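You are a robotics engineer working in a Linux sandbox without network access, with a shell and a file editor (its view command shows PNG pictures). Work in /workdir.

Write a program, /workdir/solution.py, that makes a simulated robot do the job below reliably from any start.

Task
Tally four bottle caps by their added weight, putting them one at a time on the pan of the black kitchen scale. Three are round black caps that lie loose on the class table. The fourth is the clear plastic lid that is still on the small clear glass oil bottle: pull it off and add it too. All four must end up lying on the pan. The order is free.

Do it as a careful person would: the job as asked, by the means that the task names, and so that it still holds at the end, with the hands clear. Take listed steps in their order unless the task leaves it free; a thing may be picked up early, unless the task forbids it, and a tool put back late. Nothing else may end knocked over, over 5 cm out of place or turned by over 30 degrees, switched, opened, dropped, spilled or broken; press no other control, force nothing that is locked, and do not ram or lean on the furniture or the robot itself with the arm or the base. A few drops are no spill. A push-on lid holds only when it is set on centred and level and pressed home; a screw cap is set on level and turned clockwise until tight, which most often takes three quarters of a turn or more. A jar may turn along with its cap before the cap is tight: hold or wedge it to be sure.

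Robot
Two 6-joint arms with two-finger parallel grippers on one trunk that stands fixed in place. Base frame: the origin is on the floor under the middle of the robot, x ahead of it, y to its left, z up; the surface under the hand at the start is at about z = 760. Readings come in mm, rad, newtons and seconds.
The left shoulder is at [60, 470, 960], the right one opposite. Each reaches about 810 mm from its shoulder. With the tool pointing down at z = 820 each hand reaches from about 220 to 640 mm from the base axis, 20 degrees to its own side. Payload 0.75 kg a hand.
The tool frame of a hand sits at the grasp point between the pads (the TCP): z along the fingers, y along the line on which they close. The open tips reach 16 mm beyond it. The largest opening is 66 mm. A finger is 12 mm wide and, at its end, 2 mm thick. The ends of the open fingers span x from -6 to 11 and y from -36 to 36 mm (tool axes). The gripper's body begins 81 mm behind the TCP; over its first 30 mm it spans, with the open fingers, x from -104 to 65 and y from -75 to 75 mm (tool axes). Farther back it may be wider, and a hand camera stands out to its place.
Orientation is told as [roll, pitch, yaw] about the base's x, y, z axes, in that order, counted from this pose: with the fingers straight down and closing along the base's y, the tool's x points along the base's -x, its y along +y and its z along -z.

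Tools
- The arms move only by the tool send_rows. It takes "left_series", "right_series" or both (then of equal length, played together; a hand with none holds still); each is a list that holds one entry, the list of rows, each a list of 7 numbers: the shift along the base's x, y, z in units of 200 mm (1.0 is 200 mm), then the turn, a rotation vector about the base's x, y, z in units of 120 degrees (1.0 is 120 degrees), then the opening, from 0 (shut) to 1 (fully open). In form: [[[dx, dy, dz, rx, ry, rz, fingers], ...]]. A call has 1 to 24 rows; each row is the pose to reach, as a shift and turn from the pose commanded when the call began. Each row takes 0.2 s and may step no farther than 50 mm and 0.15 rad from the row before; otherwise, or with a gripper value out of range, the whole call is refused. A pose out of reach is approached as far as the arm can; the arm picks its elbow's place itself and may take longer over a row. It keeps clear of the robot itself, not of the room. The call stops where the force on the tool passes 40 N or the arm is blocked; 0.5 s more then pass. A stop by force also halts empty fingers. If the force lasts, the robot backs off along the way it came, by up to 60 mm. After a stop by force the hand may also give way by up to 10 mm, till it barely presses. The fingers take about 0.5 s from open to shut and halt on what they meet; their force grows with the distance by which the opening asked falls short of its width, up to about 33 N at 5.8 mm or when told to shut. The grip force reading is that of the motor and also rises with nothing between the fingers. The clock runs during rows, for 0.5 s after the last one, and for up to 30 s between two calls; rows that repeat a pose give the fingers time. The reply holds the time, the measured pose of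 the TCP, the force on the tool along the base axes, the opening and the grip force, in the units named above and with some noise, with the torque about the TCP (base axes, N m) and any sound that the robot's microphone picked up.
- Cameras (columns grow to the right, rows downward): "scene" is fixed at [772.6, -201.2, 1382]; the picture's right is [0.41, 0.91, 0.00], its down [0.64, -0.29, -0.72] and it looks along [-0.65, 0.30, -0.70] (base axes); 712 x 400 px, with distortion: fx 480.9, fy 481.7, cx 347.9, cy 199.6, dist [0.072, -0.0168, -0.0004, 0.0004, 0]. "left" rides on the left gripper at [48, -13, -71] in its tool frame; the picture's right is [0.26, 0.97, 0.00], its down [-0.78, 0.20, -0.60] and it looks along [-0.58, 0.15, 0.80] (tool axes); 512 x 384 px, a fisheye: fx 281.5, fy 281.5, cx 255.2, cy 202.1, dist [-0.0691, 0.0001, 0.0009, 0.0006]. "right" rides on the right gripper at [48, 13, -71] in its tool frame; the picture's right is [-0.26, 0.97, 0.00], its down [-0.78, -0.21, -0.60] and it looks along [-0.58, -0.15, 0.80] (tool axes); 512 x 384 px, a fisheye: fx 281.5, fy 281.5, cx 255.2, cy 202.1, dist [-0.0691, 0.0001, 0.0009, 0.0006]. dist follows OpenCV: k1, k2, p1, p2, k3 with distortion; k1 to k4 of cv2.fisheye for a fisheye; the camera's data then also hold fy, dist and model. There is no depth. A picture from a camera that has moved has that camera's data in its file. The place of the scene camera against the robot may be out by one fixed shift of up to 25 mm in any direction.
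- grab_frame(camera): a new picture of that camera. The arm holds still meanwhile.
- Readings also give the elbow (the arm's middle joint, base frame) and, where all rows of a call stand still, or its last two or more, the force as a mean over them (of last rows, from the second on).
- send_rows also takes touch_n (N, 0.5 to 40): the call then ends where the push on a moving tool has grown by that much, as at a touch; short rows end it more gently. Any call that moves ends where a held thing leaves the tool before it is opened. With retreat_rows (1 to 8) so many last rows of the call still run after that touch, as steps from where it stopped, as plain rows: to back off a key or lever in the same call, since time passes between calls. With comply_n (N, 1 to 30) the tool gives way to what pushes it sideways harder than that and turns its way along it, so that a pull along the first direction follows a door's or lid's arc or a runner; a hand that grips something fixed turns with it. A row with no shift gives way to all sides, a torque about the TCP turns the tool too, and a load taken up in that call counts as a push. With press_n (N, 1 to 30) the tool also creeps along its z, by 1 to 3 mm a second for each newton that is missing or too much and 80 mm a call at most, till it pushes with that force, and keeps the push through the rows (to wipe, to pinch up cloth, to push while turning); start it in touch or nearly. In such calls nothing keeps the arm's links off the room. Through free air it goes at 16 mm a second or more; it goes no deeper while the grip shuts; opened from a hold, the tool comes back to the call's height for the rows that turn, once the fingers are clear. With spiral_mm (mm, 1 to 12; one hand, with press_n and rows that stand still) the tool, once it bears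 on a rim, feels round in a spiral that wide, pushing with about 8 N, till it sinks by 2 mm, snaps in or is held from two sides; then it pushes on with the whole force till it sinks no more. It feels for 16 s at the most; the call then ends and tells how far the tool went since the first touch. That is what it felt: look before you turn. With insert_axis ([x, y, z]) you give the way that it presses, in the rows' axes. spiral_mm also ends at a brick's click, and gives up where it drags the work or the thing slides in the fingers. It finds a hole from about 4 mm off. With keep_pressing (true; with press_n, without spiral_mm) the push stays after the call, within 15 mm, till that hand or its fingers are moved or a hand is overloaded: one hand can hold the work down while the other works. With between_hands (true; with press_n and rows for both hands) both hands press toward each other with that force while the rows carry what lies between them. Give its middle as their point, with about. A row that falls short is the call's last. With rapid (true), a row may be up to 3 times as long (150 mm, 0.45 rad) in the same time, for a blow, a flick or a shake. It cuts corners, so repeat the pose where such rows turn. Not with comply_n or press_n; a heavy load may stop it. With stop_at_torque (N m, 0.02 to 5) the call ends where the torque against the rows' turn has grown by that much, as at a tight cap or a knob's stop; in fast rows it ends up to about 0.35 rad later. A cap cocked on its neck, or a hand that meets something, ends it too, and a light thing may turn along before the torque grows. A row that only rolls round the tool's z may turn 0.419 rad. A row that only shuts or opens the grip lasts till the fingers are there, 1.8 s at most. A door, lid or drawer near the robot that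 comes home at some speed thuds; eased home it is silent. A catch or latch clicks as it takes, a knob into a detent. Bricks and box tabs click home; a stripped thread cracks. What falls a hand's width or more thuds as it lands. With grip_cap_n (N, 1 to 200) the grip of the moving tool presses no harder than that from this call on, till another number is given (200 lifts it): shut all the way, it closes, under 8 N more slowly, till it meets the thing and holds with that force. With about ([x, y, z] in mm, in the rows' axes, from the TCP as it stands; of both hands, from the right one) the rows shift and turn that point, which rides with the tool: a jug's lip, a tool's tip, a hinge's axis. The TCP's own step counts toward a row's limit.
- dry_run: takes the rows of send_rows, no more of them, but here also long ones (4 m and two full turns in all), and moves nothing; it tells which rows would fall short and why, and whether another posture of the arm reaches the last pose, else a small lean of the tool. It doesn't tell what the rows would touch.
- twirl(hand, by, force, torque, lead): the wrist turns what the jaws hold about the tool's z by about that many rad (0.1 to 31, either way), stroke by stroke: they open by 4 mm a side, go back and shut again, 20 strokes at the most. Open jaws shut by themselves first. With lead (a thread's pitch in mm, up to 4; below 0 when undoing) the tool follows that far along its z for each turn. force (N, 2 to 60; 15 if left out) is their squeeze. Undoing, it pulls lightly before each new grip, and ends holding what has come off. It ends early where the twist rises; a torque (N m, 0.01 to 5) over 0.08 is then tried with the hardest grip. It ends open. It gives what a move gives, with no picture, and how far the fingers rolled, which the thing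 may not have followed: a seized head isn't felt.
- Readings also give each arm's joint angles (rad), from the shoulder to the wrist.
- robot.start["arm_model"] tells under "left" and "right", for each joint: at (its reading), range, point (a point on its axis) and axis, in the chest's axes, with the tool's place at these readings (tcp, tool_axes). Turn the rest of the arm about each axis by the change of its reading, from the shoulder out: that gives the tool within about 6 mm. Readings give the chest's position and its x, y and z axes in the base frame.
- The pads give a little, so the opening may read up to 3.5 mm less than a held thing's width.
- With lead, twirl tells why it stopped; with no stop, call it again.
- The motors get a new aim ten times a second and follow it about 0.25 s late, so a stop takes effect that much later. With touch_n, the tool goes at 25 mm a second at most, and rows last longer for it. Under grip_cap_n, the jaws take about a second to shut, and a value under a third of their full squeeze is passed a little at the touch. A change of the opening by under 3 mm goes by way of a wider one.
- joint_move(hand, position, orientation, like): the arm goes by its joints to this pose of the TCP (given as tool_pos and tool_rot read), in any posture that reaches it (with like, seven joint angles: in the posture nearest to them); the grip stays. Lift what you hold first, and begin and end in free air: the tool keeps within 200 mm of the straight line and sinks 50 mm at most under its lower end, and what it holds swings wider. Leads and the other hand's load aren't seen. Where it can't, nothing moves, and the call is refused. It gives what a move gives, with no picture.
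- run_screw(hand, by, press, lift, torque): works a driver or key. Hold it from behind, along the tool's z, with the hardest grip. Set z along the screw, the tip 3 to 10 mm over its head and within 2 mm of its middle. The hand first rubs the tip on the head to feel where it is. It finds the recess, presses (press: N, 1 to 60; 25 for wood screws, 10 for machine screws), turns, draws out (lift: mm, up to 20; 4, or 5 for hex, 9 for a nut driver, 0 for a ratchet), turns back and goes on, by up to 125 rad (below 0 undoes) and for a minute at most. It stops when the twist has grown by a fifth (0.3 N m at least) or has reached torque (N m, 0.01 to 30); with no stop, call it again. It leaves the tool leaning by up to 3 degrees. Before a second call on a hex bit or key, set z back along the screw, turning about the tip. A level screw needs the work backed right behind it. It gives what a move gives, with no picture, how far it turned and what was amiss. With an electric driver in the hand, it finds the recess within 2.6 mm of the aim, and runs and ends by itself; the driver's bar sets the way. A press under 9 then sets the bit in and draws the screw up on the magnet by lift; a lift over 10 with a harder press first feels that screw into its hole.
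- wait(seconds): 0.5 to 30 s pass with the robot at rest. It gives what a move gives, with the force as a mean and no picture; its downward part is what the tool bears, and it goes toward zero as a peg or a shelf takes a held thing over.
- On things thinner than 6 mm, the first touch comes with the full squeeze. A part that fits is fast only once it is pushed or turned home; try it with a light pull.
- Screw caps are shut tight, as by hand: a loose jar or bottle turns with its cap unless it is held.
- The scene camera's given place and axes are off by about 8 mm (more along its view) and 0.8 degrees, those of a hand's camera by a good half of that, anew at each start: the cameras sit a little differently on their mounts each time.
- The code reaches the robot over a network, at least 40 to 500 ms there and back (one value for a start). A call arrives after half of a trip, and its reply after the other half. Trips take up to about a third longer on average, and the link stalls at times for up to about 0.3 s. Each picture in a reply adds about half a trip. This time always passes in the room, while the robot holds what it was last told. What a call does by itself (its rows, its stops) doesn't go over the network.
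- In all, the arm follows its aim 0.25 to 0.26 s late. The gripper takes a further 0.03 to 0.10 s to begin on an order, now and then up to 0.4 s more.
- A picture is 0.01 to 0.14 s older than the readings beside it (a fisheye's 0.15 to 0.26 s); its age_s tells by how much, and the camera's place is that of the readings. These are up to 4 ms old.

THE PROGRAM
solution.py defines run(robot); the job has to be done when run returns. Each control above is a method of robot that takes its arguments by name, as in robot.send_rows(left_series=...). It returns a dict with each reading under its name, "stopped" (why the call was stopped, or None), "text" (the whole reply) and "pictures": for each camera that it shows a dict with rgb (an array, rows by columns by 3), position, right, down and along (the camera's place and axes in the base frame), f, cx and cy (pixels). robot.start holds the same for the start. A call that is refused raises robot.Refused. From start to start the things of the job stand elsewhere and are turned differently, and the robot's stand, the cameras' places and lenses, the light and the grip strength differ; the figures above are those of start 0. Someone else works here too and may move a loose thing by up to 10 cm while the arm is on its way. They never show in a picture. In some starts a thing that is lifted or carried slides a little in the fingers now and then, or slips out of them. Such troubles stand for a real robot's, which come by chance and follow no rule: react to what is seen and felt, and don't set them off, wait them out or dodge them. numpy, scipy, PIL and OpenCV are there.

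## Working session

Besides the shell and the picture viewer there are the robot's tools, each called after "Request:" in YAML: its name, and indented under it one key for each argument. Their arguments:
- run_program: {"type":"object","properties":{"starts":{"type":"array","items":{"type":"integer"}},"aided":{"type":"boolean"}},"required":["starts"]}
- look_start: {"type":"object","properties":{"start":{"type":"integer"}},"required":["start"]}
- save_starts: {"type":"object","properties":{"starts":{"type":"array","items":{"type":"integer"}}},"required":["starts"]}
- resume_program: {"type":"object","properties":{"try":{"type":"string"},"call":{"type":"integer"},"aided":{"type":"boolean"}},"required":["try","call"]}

Start 0 reads:
time: 0.0
left_tool_pos: [325.9, 139.6, 1004.3]
left_tool_rot: [0.007, 0.007, 0.0]
left_force: [-0.6, 0.4, 0.2]
left_wrist_torque: [-0.09, -0.06, -0.01]
left_width: 66.1
left_grasp_force: 0.0
left_joint angles: [0.894, 0.236, 0.0, 1.449, 0.002, 1.468, 0.892]
left_elbow: [141.3, 371.5, 1236.2]
right_tool_pos: [337.6, -107.0, 1002.6]
right_tool_rot: [-0.01, 0.007, 0.002]
right_force: [-0.4, 0.6, 0.8]
right_wrist_torque: [-0.06, 0.04, -0.02]
right_width: 66.1
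right_grasp_force: 0.1
right_joint angles: [0.918, 0.354, 0.0, 1.278, 0.0, 1.524, 0.915]
right_elbow: [157.2, -343.3, 1220.5]
chest position: [0.0, -0.2, 960.1]
chest axes: [[1.0, 0.0, 0.0], [0.0, 1.0, 0.0], [0.0, 0.0, 1.0]]
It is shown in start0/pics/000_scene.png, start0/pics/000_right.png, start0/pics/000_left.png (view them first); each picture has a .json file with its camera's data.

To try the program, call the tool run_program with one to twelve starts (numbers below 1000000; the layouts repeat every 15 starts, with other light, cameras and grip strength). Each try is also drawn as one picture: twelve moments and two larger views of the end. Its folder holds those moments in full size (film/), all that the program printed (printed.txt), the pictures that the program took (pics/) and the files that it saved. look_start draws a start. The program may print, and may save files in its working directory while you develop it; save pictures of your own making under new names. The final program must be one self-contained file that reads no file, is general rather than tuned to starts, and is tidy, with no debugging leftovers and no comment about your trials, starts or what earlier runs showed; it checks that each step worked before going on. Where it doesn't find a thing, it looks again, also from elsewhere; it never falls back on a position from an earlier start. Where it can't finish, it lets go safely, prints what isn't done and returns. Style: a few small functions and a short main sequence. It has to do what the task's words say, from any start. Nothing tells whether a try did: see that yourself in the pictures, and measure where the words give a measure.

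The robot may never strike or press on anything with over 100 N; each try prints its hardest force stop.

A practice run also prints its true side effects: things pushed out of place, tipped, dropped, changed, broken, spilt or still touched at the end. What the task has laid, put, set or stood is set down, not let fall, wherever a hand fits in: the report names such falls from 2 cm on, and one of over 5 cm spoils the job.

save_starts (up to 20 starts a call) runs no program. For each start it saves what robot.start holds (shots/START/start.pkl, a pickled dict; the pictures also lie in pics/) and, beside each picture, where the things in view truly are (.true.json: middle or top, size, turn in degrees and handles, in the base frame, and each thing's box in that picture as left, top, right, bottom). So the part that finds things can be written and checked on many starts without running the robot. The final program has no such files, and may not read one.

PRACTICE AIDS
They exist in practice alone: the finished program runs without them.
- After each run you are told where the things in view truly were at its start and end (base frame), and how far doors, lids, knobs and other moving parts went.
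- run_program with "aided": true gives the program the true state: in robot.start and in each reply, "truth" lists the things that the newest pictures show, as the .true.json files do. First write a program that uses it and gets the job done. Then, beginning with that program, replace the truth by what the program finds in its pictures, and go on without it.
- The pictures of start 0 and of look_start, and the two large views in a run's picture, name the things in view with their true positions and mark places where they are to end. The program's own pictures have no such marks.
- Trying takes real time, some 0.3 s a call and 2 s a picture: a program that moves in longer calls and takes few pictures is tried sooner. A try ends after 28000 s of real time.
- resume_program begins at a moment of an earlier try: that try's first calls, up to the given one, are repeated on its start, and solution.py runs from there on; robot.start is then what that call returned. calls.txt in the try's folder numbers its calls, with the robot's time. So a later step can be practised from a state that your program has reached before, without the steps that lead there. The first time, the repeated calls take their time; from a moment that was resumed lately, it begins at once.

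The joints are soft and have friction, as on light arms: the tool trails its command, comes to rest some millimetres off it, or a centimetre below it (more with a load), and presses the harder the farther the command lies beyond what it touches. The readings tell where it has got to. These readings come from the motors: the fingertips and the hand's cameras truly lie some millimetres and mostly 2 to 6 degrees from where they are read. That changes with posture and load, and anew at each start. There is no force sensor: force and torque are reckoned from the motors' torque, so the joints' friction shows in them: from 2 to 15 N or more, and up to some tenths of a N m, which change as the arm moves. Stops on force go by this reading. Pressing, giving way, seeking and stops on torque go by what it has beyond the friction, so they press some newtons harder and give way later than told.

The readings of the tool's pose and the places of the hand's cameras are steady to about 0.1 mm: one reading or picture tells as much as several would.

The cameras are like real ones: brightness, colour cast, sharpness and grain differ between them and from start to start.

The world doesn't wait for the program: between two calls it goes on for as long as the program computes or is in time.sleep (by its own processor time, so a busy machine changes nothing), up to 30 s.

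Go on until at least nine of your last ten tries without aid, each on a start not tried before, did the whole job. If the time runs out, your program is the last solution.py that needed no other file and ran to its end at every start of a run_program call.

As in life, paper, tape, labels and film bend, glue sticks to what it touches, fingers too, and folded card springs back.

```bash
cd /workdir; ls -laR . | head -50; for f in start0/pics/*.json; do echo $f; cat $f; echo; done; nproc; free -g; python3 -c "import cv2, scipy, numpy; print(cv2.__version__, scipy.__version__, numpy.__version__)"
```

```text
.:
total 16
drwxr-xr-x  4 agent agent 4096 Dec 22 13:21 .
drwxr-xr-x 22 root  root  4096 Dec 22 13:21 ..
drwxr-xr-x  2 agent agent 4096 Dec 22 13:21 pics
drwxr-xr-x  3 agent agent 4096 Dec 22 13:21 start0

./pics:
total 8
drwxr-xr-x 2 agent agent 4096 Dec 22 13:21 .
drwxr-xr-x 4 agent agent 4096 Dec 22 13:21 ..

./start0:
total 12
drwxr-xr-x 3 agent agent 4096 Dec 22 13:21 .
drwxr-xr-x 4 agent agent 4096 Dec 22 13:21 ..
drwxr-xr-x 2 agent agent 4096 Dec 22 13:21 pics

./start0/pics:
total 952
drwxr-xr-x 2 agent agent   4096 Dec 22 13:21 .
drwxr-xr-x 3 agent agent   4096 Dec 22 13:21 ..
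-rw-r--r-- 1 agent agent    272 Jan  1  1970 000_left.json
-rw-r--r-- 1 agent agent 279644 Jan  1  1970 000_left.png
-rw-r--r-- 1 agent agent    273 Jan  1  1970 000_right.json
-rw-r--r-- 1 agent agent 284663 Jan  1  1970 000_right.png
-rw-r--r-- 1 agent agent    272 Jan  1  1970 000_scene.json
-rw-r--r-- 1 agent agent 383658 Jan  1  1970 000_scene.png
start0/pics/000_left.json
{"position": [278.5, 126.3, 1075.1], "right": [-0.2543, 0.9671, 0.0097], "down": [0.7808, 0.1993, 0.5921], "along": [0.5707, 0.1582, -0.8058], "f": 281.5, "cx": 255.2, "cy": 202.1, "fy": 281.5, "dist": [-0.0691, 0.0001, 0.0009, 0.0006], "model": "fisheye", "age_s": 0.204}
start0/pics/000_right.json
{"position": [290.2, -93.1, 1073.5], "right": [0.2546, 0.9669, -0.012], "down": [0.7809, -0.1983, 0.5923], "along": [0.5703, -0.1601, -0.8057], "f": 281.5, "cx": 255.2, "cy": 202.1, "fy": 281.5, "dist": [-0.0691, 0.0001, 0.0009, 0.0006], "model": "fisheye", "age_s": 0.199}
start0/pics/000_scene.json
{"position": [772.6, -201.2, 1382.0], "right": [0.4132, 0.9106, 0.0], "down": [0.6358, -0.2885, -0.716], "along": [-0.652, 0.2958, -0.6981], "f": 480.9, "cx": 347.9, "cy": 199.6, "fy": 481.7, "dist": [0.072, -0.0168, -0.0004, 0.0004, 0], "model": "radial", "age_s": 0.069}
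2
               total        used        free      shared  buff/cache   available
Mem:               3           0           3           0           0           3
Swap:              0           0           0
4.12.0 1.16.1 2.3.5
```

View /workdir/start0/pics/000_scene.png

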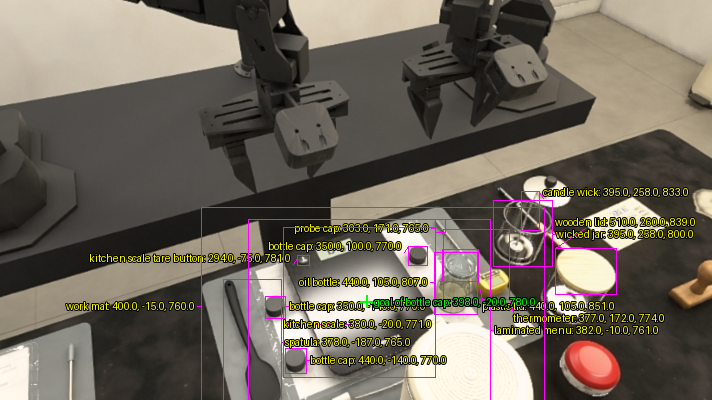

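View /workdir/start0/pics/000_right.png

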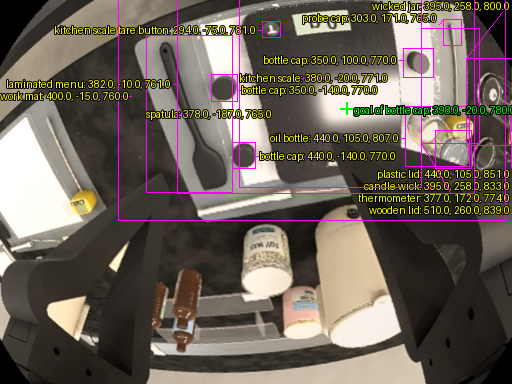

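View /workdir/start0/pics/000_left.png

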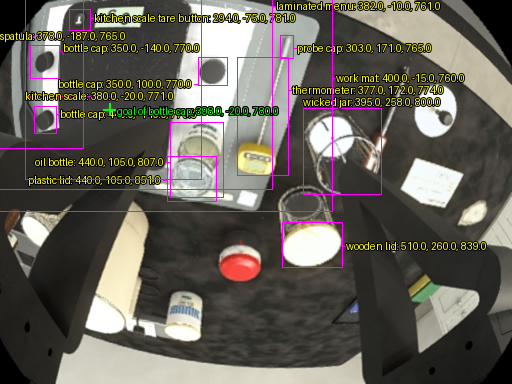

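Request:
save_starts:
  starts: [0,1,2,3,4,5,6,7,8,9,10,11,12,13,14,15,16,17,18,19]

```text
shots/0: start.pkl, pics/000_scene.true.json, pics/000_right.true.json, pics/000_left.true.json
shots/1: start.pkl, pics/000_scene.true.json, pics/000_right.true.json, pics/000_left.true.json
shots/2: start.pkl, pics/000_scene.true.json, pics/000_right.true.json, pics/000_left.true.json
shots/3: start.pkl, pics/000_scene.true.json, pics/000_right.true.json, pics/000_left.true.json
shots/4: start.pkl, pics/000_scene.true.json, pics/000_right.true.json, pics/000_left.true.json
shots/5: start.pkl, pics/000_scene.true.json, pics/000_right.true.json, pics/000_left.true.json
shots/6: start.pkl, pics/000_scene.true.json, pics/000_right.true.json, pics/000_left.true.json
shots/7: start.pkl, pics/000_scene.true.json, pics/000_right.true.json, pics/000_left.true.json
shots/8: start.pkl, pics/000_scene.true.json, pics/000_right.true.json, pics/000_left.true.json
shots/9: start.pkl, pics/000_scene.true.json, pics/000_right.true.json, pics/000_left.true.json
shots/10: start.pkl, pics/000_scene.true.json, pics/000_right.true.json, pics/000_left.true.json
shots/11: start.pkl, pics/000_scene.true.json, pics/000_right.true.json, pics/000_left.true.json
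shots/12: start.pkl, pics/000_scene.true.json, pics/000_right.true.json, pics/000_left.true.json
shots/13: start.pkl, pics/000_scene.true.json, pics/000_right.true.json, pics/000_left.true.json
shots/14: start.pkl, pics/000_scene.true.json, pics/000_right.true.json, pics/000_left.true.json
shots/15: start.pkl, pics/000_scene.true.json, pics/000_right.true.json, pics/000_left.true.json
shots/16: start.pkl, pics/000_scene.true.json, pics/000_right.true.json, pics/000_left.true.json
shots/17: start.pkl, pics/000_scene.true.json, pics/000_right.true.json, pics/000_left.true.json
shots/18: start.pkl, pics/000_scene.true.json, pics/000_right.true.json, pics/000_left.true.json
shots/19: start.pkl, pics/000_scene.true.json, pics/000_right.true.json, pics/000_left.true.json
```

```bash
cd /workdir; ls shots/0 shots/0/pics; cat shots/0/pics/000_scene.true.json; echo; python3 -c "
import pickle
d=pickle.load(open('shots/0/start.pkl','rb'))
for k,v in d.items():
    if k=='pictures':
        for c,p in v.items(): print(c,{a:(b if a!='rgb' else b.shape) for a,b in p.items()})
    else: print(k,v)
"; pip list 2>/dev/null
```

```text
shots/0:
pics
start.pkl

shots/0/pics:
000_left.json
000_left.png
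000_left.true.json
000_right.json
000_right.png
000_right.true.json
000_scene.json
000_scene.png
000_scene.true.json
{"time_s": 0.0, "things": [{"name": "bottle cap", "centre": [350.0, 100.0, 770.0], "size": [28.0, 28.0, 16.0], "yaw": -90.0, "tilt": 0, "foot_top_z": [762.0, 778.0], "box": [408, 246, 427, 265]}, {"name": "kitchen scale pan", "top": [398.0, -20.0, 780.0], "size": [146.0, 140.0], "yaw": -90.0}, {"name": "bottle cap", "centre": [350.0, -140.0, 770.0], "size": [28.0, 28.0, 16.0], "yaw": -90.0, "tilt": 0, "foot_top_z": [762.0, 778.0], "box": [265, 296, 285, 318]}, {"name": "bottle cap", "centre": [440.0, -140.0, 770.0], "size": [28.0, 28.0, 16.0], "yaw": -90.0, "tilt": 0, "foot_top_z": [762.0, 778.0], "box": [285, 348, 306, 373]}, {"name": "oil bottle", "centre": [440.0, 105.0, 807.0], "size": [49.0, 49.0, 91.0], "yaw": -90.0, "tilt": 0, "foot_top_z": [762.0, 853.0], "box": [434, 252, 477, 314]}, {"name": "plastic lid", "centre": [440.0, 105.0, 851.0], "size": [47.0, 47.0, 10.0], "yaw": -90.0, "tilt": 0, "foot_top_z": [846.0, 856.0], "box": [442, 249, 478, 281]}, {"name": "kitchen scale tare button", "centre": [294.0, -75.0, 781.0], "handles": [[294.0, -75.0, 782.0]], "moves": "slides", "axis": [0.0, 0.0, -1.0], "now": -0.0, "shut_open": [0.0, 2.0], "box": [297, 255, 309, 265]}, {"name": "candle wick", "centre": [395.0, 258.0, 833.0], "size": [13.0, 12.0, 123.0], "yaw": -90.0, "tilt": 0, "foot_top_z": [772.0, 894.0], "box": [521, 191, 539, 230]}, {"name": "probe cap", "centre": [303.0, 171.0, 765.0], "size": [7.0, 6.0, 27.0], "yaw": -89.0, "tilt": 90, "foot_top_z": [761.0, 768.0], "box": [435, 219, 445, 232]}, {"name": "kitchen scale", "centre": [380.0, -20.0, 771.0], "size": [170.0, 220.0, 18.0], "yaw": -90.0, "tilt": 0, "foot_top_z": [762.0, 780.0], "box": [283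, 227, 435, 377]}, {"name": "wicked jar", "centre": [395.0, 258.0, 800.0], "size": [72.0, 72.0, 79.0], "yaw": -90.0, "tilt": 0, "foot_top_z": [760.0, 839.0], "box": [493, 200, 552, 266]}, {"name": "spatula", "centre": [378.0, -187.0, 765.0], "size": [207.0, 40.0, 10.0], "yaw": -1.0, "tilt": 4, "foot_top_z": [759.0, 772.0], "box": [223, 279, 281, 402]}, {"name": "thermometer", "centre": [377.0, 172.0, 774.0], "size": [46.0, 26.0, 166.0], "yaw": -89.0, "tilt": 90, "foot_top_z": [761.0, 787.0], "box": [443, 229, 509, 299]}, {"name": "laminated menu", "centre": [382.0, -10.0, 761.0], "size": [302.0, 230.0, 1.0], "yaw": -91.0, "tilt": 0, "foot_top_z": [761.0, 762.0], "box": [248, 219, 490, 402]}, {"name": "work mat", "centre": [400.0, -15.0, 760.0], "size": [428.0, 276.0, 1.0], "yaw": -90.0, "tilt": 0, "foot_top_z": [760.0, 761.0], "box": [201, 207, 544, 403]}, {"name": "wooden lid", "centre": [510.0, 260.0, 839.0], "size": [74.0, 74.0, 17.0], "yaw": -90.0, "tilt": 0, "foot_top_z": [830.0, 847.0], "box": [555, 248, 616, 294]}]}
stopped None
text time: 0.0
left_tool_pos: [325.9, 139.6, 1004.3]
left_tool_rot: [0.007, 0.007, 0.0]
left_force: [-0.6, 0.4, 0.2]
left_wrist_torque: [-0.09, -0.06, -0.01]
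left_width: 66.1
left_grasp_force: 0.0
left_joint angles: [0.894, 0.236, 0.0, 1.449, 0.002, 1.468, 0.892]
left_elbow: [141.3, 371.5, 1236.2]
right_tool_pos: [337.6, -107.0, 1002.6]
right_tool_rot: [-0.01, 0.007, 0.002]
right_force: [-0.4, 0.6, 0.8]
right_wrist_torque: [-0.06, 0.04, -0.02]
right_width: 66.1
right_grasp_force: 0.1
right_joint angles: [0.918, 0.354, 0.0, 1.278, 0.0, 1.524, 0.915]
right_elbow: [157.2, -343.3, 1220.5]
chest position: [0.0, -0.2, 960.1]
chest axes: [[1.0, 0.0, 0.0], [0.0, 1.0, 0.0], [0.0, 0.0, 1.0]]
time 0.0
left_tool_pos [325.9, 139.6, 1004.3]
left_tool_rot [0.007, 0.007, 0.0]
left_force [-0.6, 0.4, 0.2]
left_wrist_torque [-0.09, -0.06, -0.01]
left_width 66.1
left_grasp_force 0.0
left_joint angles [0.894, 0.236, 0.0, 1.449, 0.002, 1.468, 0.892]
left_elbow [141.3, 371.5, 1236.2]
right_tool_pos [337.6, -107.0, 1002.6]
right_tool_rot [-0.01, 0.007, 0.002]
right_force [-0.4, 0.6, 0.8]
right_wrist_torque [-0.06, 0.04, -0.02]
right_width 66.1
right_grasp_force 0.1
right_joint angles [0.918, 0.354, 0.0, 1.278, 0.0, 1.524, 0.915]
right_elbow [157.2, -343.3, 1220.5]
chest position [0.0, -0.2, 960.1]
chest axes [[1.0, 0.0, 0.0], [0.0, 1.0, 0.0], [0.0, 0.0, 1.0]]
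scene {'position': array([ 772.6, -201.2, 1382. ]), 'right': array([0.4132, 0.9106, 0.    ]), 'down': array([ 0.6358, -0.2885, -0.716 ]), 'along': array([-0.652 ,  0.2958, -0.6981]), 'f': 480.9, 'cx': 347.9, 'cy': 199.6, 'fy': 481.7, 'dist': array([ 0.072 , -0.0168, -0.0004,  0.0004,  0.    ]), 'model': 'radial', 'age_s': 0.069, 'rgb': (400, 712, 3)}
right {'position': array([ 290.2,  -93.1, 1073.5]), 'right': array([ 0.2546,  0.9669, -0.012 ]), 'down': array([ 0.7809, -0.1983,  0.5923]), 'along': array([ 0.5703, -0.1601, -0.8057]), 'f': 281.5, 'cx': 255.2, 'cy': 202.1, 'fy': 281.5, 'dist': array([-0.0691,  0.0001,  0.0009,  0.0006]), 'model': 'fisheye', 'age_s': 0.199, 'rgb': (384, 512, 3)}
left {'position': array([ 278.5,  126.3, 1075.1]), 'right': array([-0.2543,  0.9671,  0.0097]), 'down': array([0.7808, 0.1993, 0.5921]), 'along': array([ 0.5707,  0.1582, -0.8058]), 'f': 281.5, 'cx': 255.2, 'cy': 202.1, 'fy': 281.5, 'dist': array([-0.0691,  0.0001,  0.0009,  0.0006]), 'model': 'fisheye', 'age_s': 0.204, 'rgb': (384, 512, 3)}
arm_model {'left': {'at': [0.89291, 0.23544, 0.0, 1.44862, 0.00157, 1.46869, 0.89151], 'range': [[-3.05433, 3.05433], [-1.81514, 1.22173], [0.0, 0.0], [0.03491, 3.10669], [-3.05433, 3.05433], [-1.8326, 2.19911], [-3.05433, 3.05433]], 'point': [[60.0, 470.0, -48.0], [60.0, 470.0, 0.0], [60.0, 470.0, 0.0], [140.2, 370.4, 277.8], [264.8, 215.6, 255.2], [327.1, 138.2, 243.9], [326.3, 139.0, 139.2]], 'axis': [[0.0, 0.0, -1.0], [0.7789, 0.6271, 0.0], [0.0, 0.0, 0.0], [0.7789, 0.6271, 0.0], [-0.6231, 0.7739, 0.1131], [0.7788, 0.6272, -0.0015], [0.0082, -0.0078, 0.9999]], 'slides': [False, False, False, False, False, False, False], 'tcp': [325.6, 139.8, 44.2], 'tool_axes': [[-1.0, 0.0005, 0.0074], [0.0005, 1.0, 0.0078], [-0.0074, 0.0078, -0.9999]]}, 'right':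 {'at': [0.91857, 0.35465, 0.0, 1.27688, 0.00052, 1.52315, 0.91543], 'range': [[-3.05433, 3.05433], [-1.81514, 1.22173], [0.0, 0.0], [0.03491, 3.10669], [-3.05433, 3.05433], [-1.8326, 2.19911], [-3.05433, 3.05433]], 'point': [[60.0, -470.0, -48.1], [60.0, -470.0, 0.0], [60.0, -470.0, 0.0], [157.1, -342.8, 260.6], [278.3, -184.2, 248.5], [338.9, -104.9, 242.4], [338.0, -105.9, 137.7]], 'axis': [[0.0, 0.0, 1.0], [-0.7947, 0.607, 0.0], [0.0, 0.0, 0.0], [-0.7947, 0.607, 0.0], [0.6059, 0.7932, -0.0608], [-0.7947, 0.607, 0.0006], [-0.0084, -0.0101, -0.9999]], 'slides': [False, False, False, False, False, False, False], 'tcp': [337.3, -106.9, 42.7], 'tool_axes': [[-1.0, -0.0022, 0.0077], [-0.0023, 0.9999, -0.0101], [-0.0076, -0.0101, -0.9999]]}}
```

```bash
cd /workdir; cat > tab.py <<'E'
import json,pickle,sys,glob,os
for s in sorted(int(x) for x in os.listdir('shots')):
    th={}
    for c in ['scene','left','right']:
        for t in json.load(open(f'shots/{s}/pics/000_{c}.true.json'))['things']:
            th[(t['name'],tuple(t.get('centre',t.get('top'))))]=t
    d=pickle.load(open(f'shots/{s}/start.pkl','rb'))
    print('==',s,d['left_tool_pos'],d['right_tool_pos'],d['pictures']['scene']['position'],d['pictures']['scene']['f'],d['pictures']['scene']['rgb'].shape,d['pictures']['left']['f'],d['pictures']['left']['rgb'].shape, d['chest position'])
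    for (n,c),t in sorted(th.items()):
        if n in('candle wick','probe cap'):continue
        print('   ',n,c,t.get('size'),t.get('yaw'),t.get('tilt'),t.get('foot_top_z'))
E
python3 tab.py | head -170; python3 -c "import torch" ; python3 -c "import sklearn"; python3 -c "import matplotlib"; which gcc g++; python3 --version
```

```text
== 0 [325.9, 139.6, 1004.3] [337.6, -107.0, 1002.6] [ 772.6 -201.2 1382. ] 480.9 (400, 712, 3) 281.5 (384, 512, 3) [0.0, -0.2, 960.1]
    bottle cap (350.0, -140.0, 770.0) [28.0, 28.0, 16.0] -90.0 0 [762.0, 778.0]
    bottle cap (350.0, 100.0, 770.0) [28.0, 28.0, 16.0] -90.0 0 [762.0, 778.0]
    bottle cap (440.0, -140.0, 770.0) [28.0, 28.0, 16.0] -90.0 0 [762.0, 778.0]
    kitchen scale (380.0, -20.0, 771.0) [170.0, 220.0, 18.0] -90.0 0 [762.0, 780.0]
    kitchen scale pan (398.0, -20.0, 780.0) [146.0, 140.0] -90.0 None None
    kitchen scale tare button (294.0, -75.0, 781.0) None None None None
    laminated menu (382.0, -10.0, 761.0) [302.0, 230.0, 1.0] -91.0 0 [761.0, 762.0]
    oil bottle (440.0, 105.0, 807.0) [49.0, 49.0, 91.0] -90.0 0 [762.0, 853.0]
    plastic lid (440.0, 105.0, 851.0) [47.0, 47.0, 10.0] -90.0 0 [846.0, 856.0]
    spatula (378.0, -187.0, 765.0) [207.0, 40.0, 10.0] -1.0 4 [759.0, 772.0]
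    thermometer (377.0, 172.0, 774.0) [46.0, 26.0, 166.0] -89.0 90 [761.0, 787.0]
    wicked jar (395.0, 258.0, 800.0) [72.0, 72.0, 79.0] -90.0 0 [760.0, 839.0]
    wooden lid (510.0, 260.0, 839.0) [74.0, 74.0, 17.0] -90.0 0 [830.0, 847.0]
    work mat (400.0, -15.0, 760.0) [428.0, 276.0, 1.0] -90.0 0 [760.0, 761.0]
== 1 [329.7, 129.1, 1002.8] [311.7, -168.2, 1048.2] [ 587.6 -308.6 1475.9] 468.5 (400, 712, 3) 281.5 (384, 512, 3) [-0.2, -0.1, 959.9]
    bottle cap (350.0, -140.0, 770.0) [28.0, 28.0, 16.0] -90.0 0 [762.0, 778.0]
    bottle cap (350.0, 100.0, 770.0) [28.0, 28.0, 16.0] -90.0 0 [762.0, 778.0]
    bottle cap (440.0, -140.0, 770.0) [28.0, 28.0, 16.0] -90.0 0 [762.0, 778.0]
    kitchen scale (380.0, -20.0, 771.0) [170.0, 220.0, 18.0] -90.0 0 [762.0, 780.0]
    kitchen scale pan (398.0, -20.0, 780.0) [146.0, 140.0] -90.0 None None
    kitchen scale tare button (294.0, -75.0, 781.0) None None None None
    laminated menu (382.0, -10.0, 761.0) [302.0, 230.0, 1.0] -91.0 0 [761.0, 762.0]
    oil bottle (440.0, 105.0, 807.0) [49.0, 49.0, 91.0] -90.0 0 [762.0, 853.0]
    plastic lid (440.0, 105.0, 851.0) [47.0, 47.0, 10.0] -90.0 0 [846.0, 856.0]
    spatula (378.0, -187.0, 765.0) [207.0, 40.0, 10.0] -1.0 4 [759.0, 772.0]
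    thermometer (377.0, 172.0, 774.0) [46.0, 26.0, 166.0] -89.0 90 [761.0, 787.0]
    wicked jar (395.0, 258.0, 800.0) [72.0, 72.0, 79.0] -90.0 0 [760.0, 839.0]
    wooden lid (510.0, 260.0, 839.0) [74.0, 74.0, 17.0] -90.0 0 [830.0, 847.0]
    work mat (400.0, -16.0, 760.0) [428.0, 276.0, 1.0] -90.0 0 [760.0, 761.0]
== 2 [335.0, 116.5, 1003.0] [326.2, -137.4, 1003.3] [ 751.3 -284.9 1359.6] 474.5 (400, 712, 3) 281.5 (384, 512, 3) [-0.1, -0.0, 960.2]
    bottle cap (350.0, -140.0, 770.0) [28.0, 28.0, 16.0] -90.0 0 [762.0, 778.0]
    bottle cap (350.0, 100.0, 770.0) [28.0, 28.0, 16.0] -90.0 0 [762.0, 778.0]
    bottle cap (440.0, -140.0, 770.0) [28.0, 28.0, 16.0] -90.0 0 [762.0, 778.0]
    kitchen scale (380.0, -20.0, 771.0) [170.0, 220.0, 18.0] -90.0 0 [762.0, 780.0]
    kitchen scale pan (398.0, -20.0, 780.0) [146.0, 140.0] -90.0 None None
    kitchen scale tare button (294.0, -75.0, 781.0) None None None None
    laminated menu (382.0, -10.0, 761.0) [302.0, 230.0, 1.0] -91.0 0 [761.0, 762.0]
    oil bottle (440.0, 105.0, 807.0) [49.0, 49.0, 91.0] -90.0 0 [762.0, 853.0]
    plastic lid (440.0, 105.0, 851.0) [47.0, 47.0, 10.0] -90.0 0 [846.0, 856.0]
    spatula (378.0, -187.0, 765.0) [207.0, 40.0, 10.0] -1.0 4 [759.0, 772.0]
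    thermometer (377.0, 172.0, 774.0) [46.0, 26.0, 166.0] -89.0 90 [761.0, 787.0]
    wicked jar (395.0, 258.0, 800.0) [72.0, 72.0, 79.0] -90.0 0 [760.0, 839.0]
    wooden lid (510.0, 260.0, 839.0) [74.0, 74.0, 17.0] -90.0 0 [830.0, 847.0]
    work mat (400.0, -15.0, 760.0) [428.0, 276.0, 1.0] -90.0 0 [760.0, 761.0]
== 3 [296.9, 194.0, 1122.1] [339.4, -100.3, 1002.2] [ 613.7  532.8 1349.2] 526.1 (400, 712, 3) 281.5 (384, 512, 3) [-0.1, 0.2, 960.2]
    bottle cap (400.0, -90.0, 770.0) [28.0, 28.0, 16.0] -90.0 0 [762.0, 778.0]
    bottle cap (400.0, 150.0, 770.0) [28.0, 28.0, 16.0] -90.0 0 [762.0, 778.0]
    bottle cap (490.0, -90.0, 770.0) [28.0, 28.0, 16.0] -90.0 0 [762.0, 778.0]
    kitchen scale (430.0, 30.0, 771.0) [170.0, 220.0, 18.0] -90.0 0 [762.0, 780.0]
    kitchen scale pan (448.0, 30.0, 780.0) [146.0, 140.0] -90.0 None None
    kitchen scale tare button (344.0, -25.0, 781.0) None None None None
    laminated menu (432.0, 40.0, 761.0) [302.0, 230.0, 1.0] -91.0 0 [761.0, 762.0]
    melter lid (650.0, 36.0, 938.0) [129.0, 115.0, 17.0] 174.0 0 [930.0, 946.0]
    oil bottle (490.0, 155.0, 807.0) [49.0, 49.0, 91.0] -90.0 0 [762.0, 853.0]
    plastic lid (490.0, 155.0, 851.0) [47.0, 47.0, 10.0] -90.0 0 [846.0, 856.0]
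    screw lid (647.0, -95.0, 840.0) [70.0, 70.0, 15.0] -95.0 0 [832.0, 847.0]
    spatula (428.0, -137.0, 765.0) [207.0, 40.0, 10.0] -1.0 4 [759.0, 772.0]
    wick tube (564.0, -111.0, 767.0) [13.0, 11.0, 134.0] 2.0 90 [761.0, 772.0]
    wooden lid (568.0, -283.0, 839.0) [74.0, 74.0, 17.0] -90.0 0 [830.0, 847.0]
    work mat (450.0, 35.0, 760.0) [428.0, 276.0, 1.0] -90.0 0 [760.0, 761.0]
== 4 [308.7, 174.5, 1086.0] [329.7, -129.0, 1004.3] [ 340.2  618.  1265.6] 526.1 (400, 712, 3) 281.5 (384, 512, 3) [-0.3, 0.1, 960.2]
    bottle cap (400.0, -90.0, 770.0) [28.0, 28.0, 16.0] -90.0 0 [762.0, 778.0]
    bottle cap (400.0, 150.0, 770.0) [28.0, 28.0, 16.0] -90.0 0 [762.0, 778.0]
    bottle cap (490.0, -90.0, 770.0) [28.0, 28.0, 16.0] -90.0 0 [762.0, 778.0]
    kitchen scale (430.0, 30.0, 771.0) [170.0, 220.0, 18.0] -90.0 0 [762.0, 780.0]
    kitchen scale pan (448.0, 30.0, 780.0) [146.0, 140.0] -90.0 None None
    kitchen scale tare button (344.0, -25.0, 781.0) None None None None
    laminated menu (432.0, 40.0, 761.0) [302.0, 230.0, 1.0] -91.0 0 [761.0, 762.0]
    oil bottle (490.0, 155.0, 807.0) [49.0, 49.0, 91.0] -90.0 0 [762.0, 853.0]
    plastic lid (490.0, 155.0, 851.0) [47.0, 47.0, 10.0] -90.0 0 [846.0, 856.0]
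    spatula (428.0, -137.0, 765.0) [207.0, 40.0, 10.0] -1.0 4 [759.0, 772.0]
    wick tube (564.0, -111.0, 767.0) [13.0, 11.0, 134.0] 2.0 90 [761.0, 772.0]
    wooden lid (568.0, -283.0, 839.0) [74.0, 74.0, 17.0] -90.0 0 [830.0, 847.0]
    work mat (451.0, 34.0, 760.0) [428.0, 276.0, 1.0] -90.0 0 [760.0, 761.0]
== 5 [262.6, 124.6, 1091.0] [325.5, -139.4, 1025.6] [ 708.7  282.6 1388.5] 526.1 (400, 712, 3) 281.5 (384, 512, 3) [-0.1, -0.0, 959.9]
    bottle cap (350.0, -140.0, 770.0) [28.0, 28.0, 16.0] -90.0 0 [762.0, 778.0]
    bottle cap (350.0, 100.0, 770.0) [28.0, 28.0, 16.0] -90.0 0 [762.0, 778.0]
    bottle cap (440.0, -140.0, 770.0) [28.0, 28.0, 16.0] -90.0 0 [762.0, 778.0]
    kitchen scale (380.0, -20.0, 771.0) [170.0, 220.0, 18.0] -90.0 0 [762.0, 780.0]
    kitchen scale pan (398.0, -20.0, 780.0) [146.0, 140.0] -90.0 None None
    kitchen scale tare button (294.0, -75.0, 781.0) None None None None
    laminated menu (382.0, -10.0, 761.0) [302.0, 230.0, 1.0] -91.0 0 [761.0, 762.0]
    melter lid (600.0, -14.0, 938.0) [129.0, 115.0, 17.0] 174.0 0 [930.0, 946.0]
    oil bottle (440.0, 105.0, 807.0) [49.0, 49.0, 91.0] -90.0 0 [762.0, 853.0]
    plastic lid (440.0, 105.0, 851.0) [47.0, 47.0, 10.0] -90.0 0 [846.0, 856.0]
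    screw lid (597.0, -145.0, 840.0) [70.0, 70.0, 15.0] -95.0 0 [832.0, 847.0]
    spatula (378.0, -187.0, 765.0) [207.0, 40.0, 10.0] -1.0 4 [759.0, 772.0]
    wick tube (514.0, -161.0, 767.0) [13.0, 11.0, 134.0] 2.0 90 [761.0, 772.0]
    wooden lid (518.0, -333.0, 839.0) [74.0, 74.0, 17.0] -90.0 0 [830.0, 847.0]
    work mat (400.0, -15.0, 760.0) [428.0, 276.0, 1.0] -90.0 0 [760.0, 761.0]
== 6 [315.8, 161.6, 1074.0] [323.2, -145.2, 1039.4] [ 394.5  490.8 1415.9] 526.1 (400, 712, 3) 281.5 (384, 512, 3) [-0.0, 0.1, 960.1]
    bottle cap (350.0, -140.0, 770.0) [28.0, 28.0, 16.0] -90.0 0 [762.0, 778.0]
    bottle cap (350.0, 100.0, 770.0) [28.0, 28.0, 16.0] -90.0 0 [762.0, 778.0]
    bottle cap (440.0, -140.0, 770.0) [28.0, 28.0, 16.0] -90.0 0 [762.0, 778.0]
    kitchen scale (380.0, -20.0, 771.0) [170.0, 220.0, 18.0] -90.0 0 [762.0, 780.0]
    kitchen scale pan (398.0, -20.0, 780.0) [146.0, 140.0] -90.0 None None
    kitchen scale tare button (294.0, -75.0, 781.0) None None None None
    laminated menu (382.0, -10.0, 761.0) [302.0, 230.0, 1.0] -91.0 0 [761.0, 762.0]
    melter lid (600.0, -14.0, 938.0) [129.0, 115.0, 17.0] 174.0 0 [930.0, 946.0]
    oil bottle (440.0, 105.0, 807.0) [49.0, 49.0, 91.0] -90.0 0 [762.0, 853.0]
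    plastic lid (440.0, 105.0, 851.0) [47.0, 47.0, 10.0] -90.0 0 [846.0, 856.0]
    spatula (378.0, -187.0, 765.0) [207.0, 40.0, 10.0] -1.0 4 [759.0, 772.0]
    wicked jar (395.0, 258.0, 800.0) [72.0, 72.0, 79.0] -90.0 0 [760.0, 839.0]
    wooden lid (510.0, 260.0, 839.0) [74.0, 74.0, 17.0] -90.0 0 [830.0, 847.0]
    work mat (400.0, -15.0, 760.0) [428.0, 276.0, 1.0] -90.0 0 [760.0, 761.0]
== 7 [334.2, 118.0, 1053.7] [434.3, -255.9, 1003.6] [ 803.9   62.5 1372. ] 526.1 (400, 712, 3) 281.5 (384, 512, 3) [-0.0, 0.1, 960.1]
    bottle cap (350.0, -190.0, 770.0) [28.0, 28.0, 16.0] -90.0 0 [762.0, 778.0]
    bottle cap (350.0, 50.0, 770.0) [28.0, 28.0, 16.0] -90.0 0 [762.0, 778.0]
    bottle cap (440.0, -190.0, 770.0) [28.0, 28.0, 16.0] -90.0 0 [762.0, 778.0]
    candle jar (518.0, -383.0, 800.0) [72.0, 72.0, 79.0] -90.0 0 [760.0, 839.0]
    kitchen scale pan (398.0, -70.0, 780.0) [146.0, 140.0] -90.0 None None
    melter lid (600.0, -64.0, 938.0) [129.0, 115.0, 17.0] 174.0 0 [930.0, 946.0]
    oil bottle (463.0, 55.0, 807.0) [49.0, 49.0, 91.0] 8.0 0 [762.0, 853.0]
    plastic lid (463.0, 55.0, 851.0) [47.0, 47.0, 10.0] 8.0 0 [846.0, 856.0]
    screw lid (597.0, -196.0, 840.0) [70.0, 70.0, 15.0] -95.0 0 [832.0, 847.0]
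    spatula (378.0, -237.0, 765.0) [207.0, 40.0, 10.0] -1.0 4 [759.0, 772.0]
    wax jar (597.0, -196.0, 802.0) [69.0, 69.0, 84.0] -95.0 0 [760.0, 844.0]
    wick tube (514.0, -211.0, 767.0) [13.0, 11.0, 134.0] 2.0 90 [761.0, 772.0]
    wicked jar (395.0, 208.0, 800.0) [72.0, 72.0, 79.0] -90.0 0 [760.0, 839.0]
    wooden lid (518.0, -383.0, 839.0) [74.0, 74.0, 17.0] -90.0 0 [830.0, 847.0]
== 8 [268.0, 110.3, 1071.0] [270.5, -105.3, 1072.7] [ 757.3 -373.1 1339.2] 470.7 (400, 712, 3) 281.5 (384, 512, 3) [-0.1, 0.0, 960.0]
    bottle cap (400.0, -140.0, 770.0) [28.0, 28.0, 16.0] -90.0 0 [762.0, 778.0]
    bottle cap (400.0, 100.0, 770.0) [28.0, 28.0, 16.0] -90.0 0 [762.0, 778.0]
    bottle cap (490.0, -140.0, 770.0) [28.0, 28.0, 16.0] -90.0 0 [762.0, 778.0]
    kitchen scale (430.0, -20.0, 771.0) [170.0, 220.0, 18.0] -90.0 0 [762.0, 780.0]
    kitchen scale pan (448.0, -20.0, 780.0) [146.0, 140.0] -90.0 None None
    kitchen scale tare button (344.0, -75.0, 781.0) None None None None
    laminated menu (432.0, -10.0, 761.0) [302.0, 230.0, 1.0] -91.0 0 [761.0, 762.0]
    oil bottle (493.0, 108.0, 807.0) [49.0, 49.0, 91.0] 87.0 0 [762.0, 853.0]
    plastic lid (493.0, 108.0, 851.0) [47.0, 47.0, 10.0] 87.0 0 [846.0, 856.0]
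    spatula (428.0, -187.0, 765.0) [207.0, 40.0, 10.0] -1.0 4 [759.0, 772.0]
    thermometer (427.0, 172.0, 774.0) [46.0, 26.0, 166.0] -89.0 90 [761.0, 787.0]
    wicked jar (445.0, 258.0, 800.0) [72.0, 72.0, 79.0] -90.0 0 [760.0, 839.0]
    wooden lid (560.0, 260.0, 839.0) [74.0, 74.0, 17.0] -90.0 0 [830.0, 847.0]
    work mat (450.0, -16.0, 760.0) [428.0, 276.0, 1.0] -90.0 0 [760.0, 761.0]
== 9 [344.0, 238.3, 1036.9] [333.0, -120.9, 1030.1] [ 728.1 -136.  1438.2] 476.6 (400, 712, 3) 281.5 (384, 512, 3) [-0.0, 0.0, 960.1]
    bottle cap (350.0, -90.0, 770.0) [28.0, 28.0, 16.0] -90.0 0 [762.0, 778.0]
    bottle cap (350.0, 150.0, 770.0) [28.0, 28.0, 16.0] -90.0 0 [762.0, 778.0]
    bottle cap (440.0, -90.0, 770.0) [28.0, 28.0, 16.0] -90.0 0 [762.0, 778.0]
    candle jar (510.0, 310.0, 800.0) [72.0, 72.0, 79.0] -90.0 0 [760.0, 839.0]
    kitchen scale (380.0, 30.0, 771.0) [170.0, 220.0, 18.0] -90.0 0 [762.0, 780.0]
    kitchen scale pan (398.0, 30.0, 780.0) [146.0, 140.0] -90.0 None None
    kitchen scale tare button (294.0, -25.0, 781.0) None None None None
    oil bottle (440.0, 155.0, 807.0) [49.0, 49.0, 91.0] -90.0 0 [762.0, 853.0]
    plastic lid (440.0, 155.0, 851.0) [47.0, 47.0, 10.0] -90.0 0 [846.0, 856.0]
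    spatula (378.0, -137.0, 765.0) [207.0, 40.0, 10.0] -1.0 4 [759.0, 772.0]
    thermometer (377.0, 222.0, 774.0) [46.0, 26.0, 166.0] -89.0 90 [761.0, 787.0]
    wick sticker (395.0, 308.0, 771.0) [20.0, 20.0, 1.0] -90.0 0 [771.0, 772.0]
    wicked jar (395.0, 308.0, 800.0) [72.0, 72.0, 79.0] -90.0 0 [760.0, 839.0]
    wooden lid (510.0, 310.0, 839.0) [74.0, 74.0, 17.0] -90.0 0 [830.0, 847.0]
== 10 [322.8, 146.3, 1003.5] [376.2, -182.6, 1003.1] [ 723.6   34.8 1456.9] 526.1 (400, 712, 3) 281.5 (384, 512, 3) [0.2, 0.1, 959.8]
    bottle cap (350.0, -140.0, 770.0) [28.0, 28.0, 16.0] -90.0 0 [762.0, 778.0]
    bottle cap (350.0, 100.0, 770.0) [28.0, 28.0, 16.0] -90.0 0 [762.0, 778.0]
    bottle cap (440.0, -140.0, 770.0) [28.0, 28.0, 16.0] -90.0 0 [762.0, 778.0]
    kitchen scale pan (398.0, -20.0, 780.0) [146.0, 140.0] -90.0 None None
    kitchen scale tare button (294.0, -75.0, 781.0) None None None None
    oil bottle (440.0, 105.0, 807.0) [49.0, 49.0, 91.0] -90.0 0 [762.0, 853.0]
    plastic lid (440.0, 105.0, 851.0) [47.0, 47.0, 10.0] -90.0 0 [846.0, 856.0]
    screw lid (597.0, -146.0, 840.0) [70.0, 70.0, 15.0] -95.0 0 [832.0, 847.0]
    spatula (378.0, -187.0, 765.0) [207.0, 40.0, 10.0] -1.0 4 [759.0, 772.0]
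    thermometer (377.0, 172.0, 774.0) [46.0, 26.0, 166.0] -89.0 90 [761.0, 787.0]
    wick sticker (395.0, 258.0, 771.0) [20.0, 20.0, 1.0] -90.0 0 [771.0, 772.0]
    wicked jar (395.0, 258.0, 800.0) [72.0, 72.0, 79.0] -90.0 0 [760.0, 839.0]
    wooden lid (510.0, 260.0, 839.0) [74.0, 74.0, 17.0] -90.0 0 [830.0, 847.0]
    wooden lid (518.0, -333.0, 839.0) [74.0, 74.0, 17.0] -90.0 0 [830.0, 847.0]
== 11 [318.4, 155.6, 1041.3] [375.8, -183.1, 1003.6] [ 709.8  -14.  1476.5] 520.0 (400, 712, 3) 281.5 (384, 512, 3) [0.1, -0.1, 960.1]
    bottle cap (350.0, -140.0, 770.0) [28.0, 28.0, 16.0] -90.0 0 [762.0, 778.0]
    bottle cap (350.0, 100.0, 770.0) [28.0, 28.0, 16.0] -90.0 0 [762.0, 778.0]
    bottle cap (440.0, -140.0, 770.0) [28.0, 28.0, 16.0] -90.0 0 [762.0, 778.0]
Python 3.13.15Traceback (most recent call last):
  File "/workdir/tab.py", line 11, in <module>
    print('   ',n,c,t.get('size'),t.get('yaw'),t.get('tilt'),t.get('foot_top_z'))
    ~~~~~^^^^^^^^^^^^^^^^^^^^^^^^^^^^^^^^^^^^^^^^^^^^^^^^^^^^^^^^^^^^^^^^^^^^^^^^
BrokenPipeError: [Errno 32] Broken pipe
Traceback (most recent call last):
  File "<string>", line 1, in <module>
    import torch
ModuleNotFoundError: No module named 'torch'
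Traceback (most recent call last):
  File "<string>", line 1, in <module>
    import sklearn
ModuleNotFoundError: No module named 'sklearn'
Traceback (most recent call last):
  File "<string>", line 1, in <module>
    import matplotlib
ModuleNotFoundError: No module named 'matplotlib'
which: no gcc in (/usr/local/sbin:/usr/local/bin:/usr/sbin:/usr/bin:/sbin:/bin)
which: no g++ in (/usr/local/sbin:/usr/local/bin:/usr/sbin:/usr/bin:/sbin:/bin)
```

```bash
cd /workdir; mkdir -p v; cat > mont.py <<'E'
import cv2,numpy as np,sys
def mont(ims,cols):
    h=max(i.shape[0] for i in ims); w=max(i.shape[1] for i in ims)
    rows=(len(ims)+cols-1)//cols
    o=np.zeros((rows*h,cols*w,3),np.uint8)
    for k,i in enumerate(ims):
        r,c=divmod(k,cols); o[r*h:r*h+i.shape[0],c*w:c*w+i.shape[1]]=i
    return o
if __name__=='__main__':
    out=sys.argv[1]; cols=int(sys.argv[2]); sc=float(sys.argv[3])
    ims=[]
    for f in sys.argv[4:]:
        i=cv2.imread(f); i=cv2.resize(i,None,fx=sc,fy=sc,interpolation=cv2.INTER_CUBIC if sc>1 else cv2.INTER_AREA)
        cv2.putText(i,f[-30:],(3,12),0,0.4,(0,255,255),1); ims.append(i)
    cv2.imwrite(out,mont(ims,cols))
E
python3 mont.py v/a.png 3 0.9 shots/{0,1,2,3,4,5,6,7,8}/pics/000_scene.png; python3 mont.py v/b.png 3 1 shots/{0,1,2,3,4,5,6,7,8}/pics/000_left.png;  python3 mont.py v/c.png 3 1 shots/{0,1,2,3,4,5,6,7,8}/pics/000_right.png
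```

```text
(no output)
```

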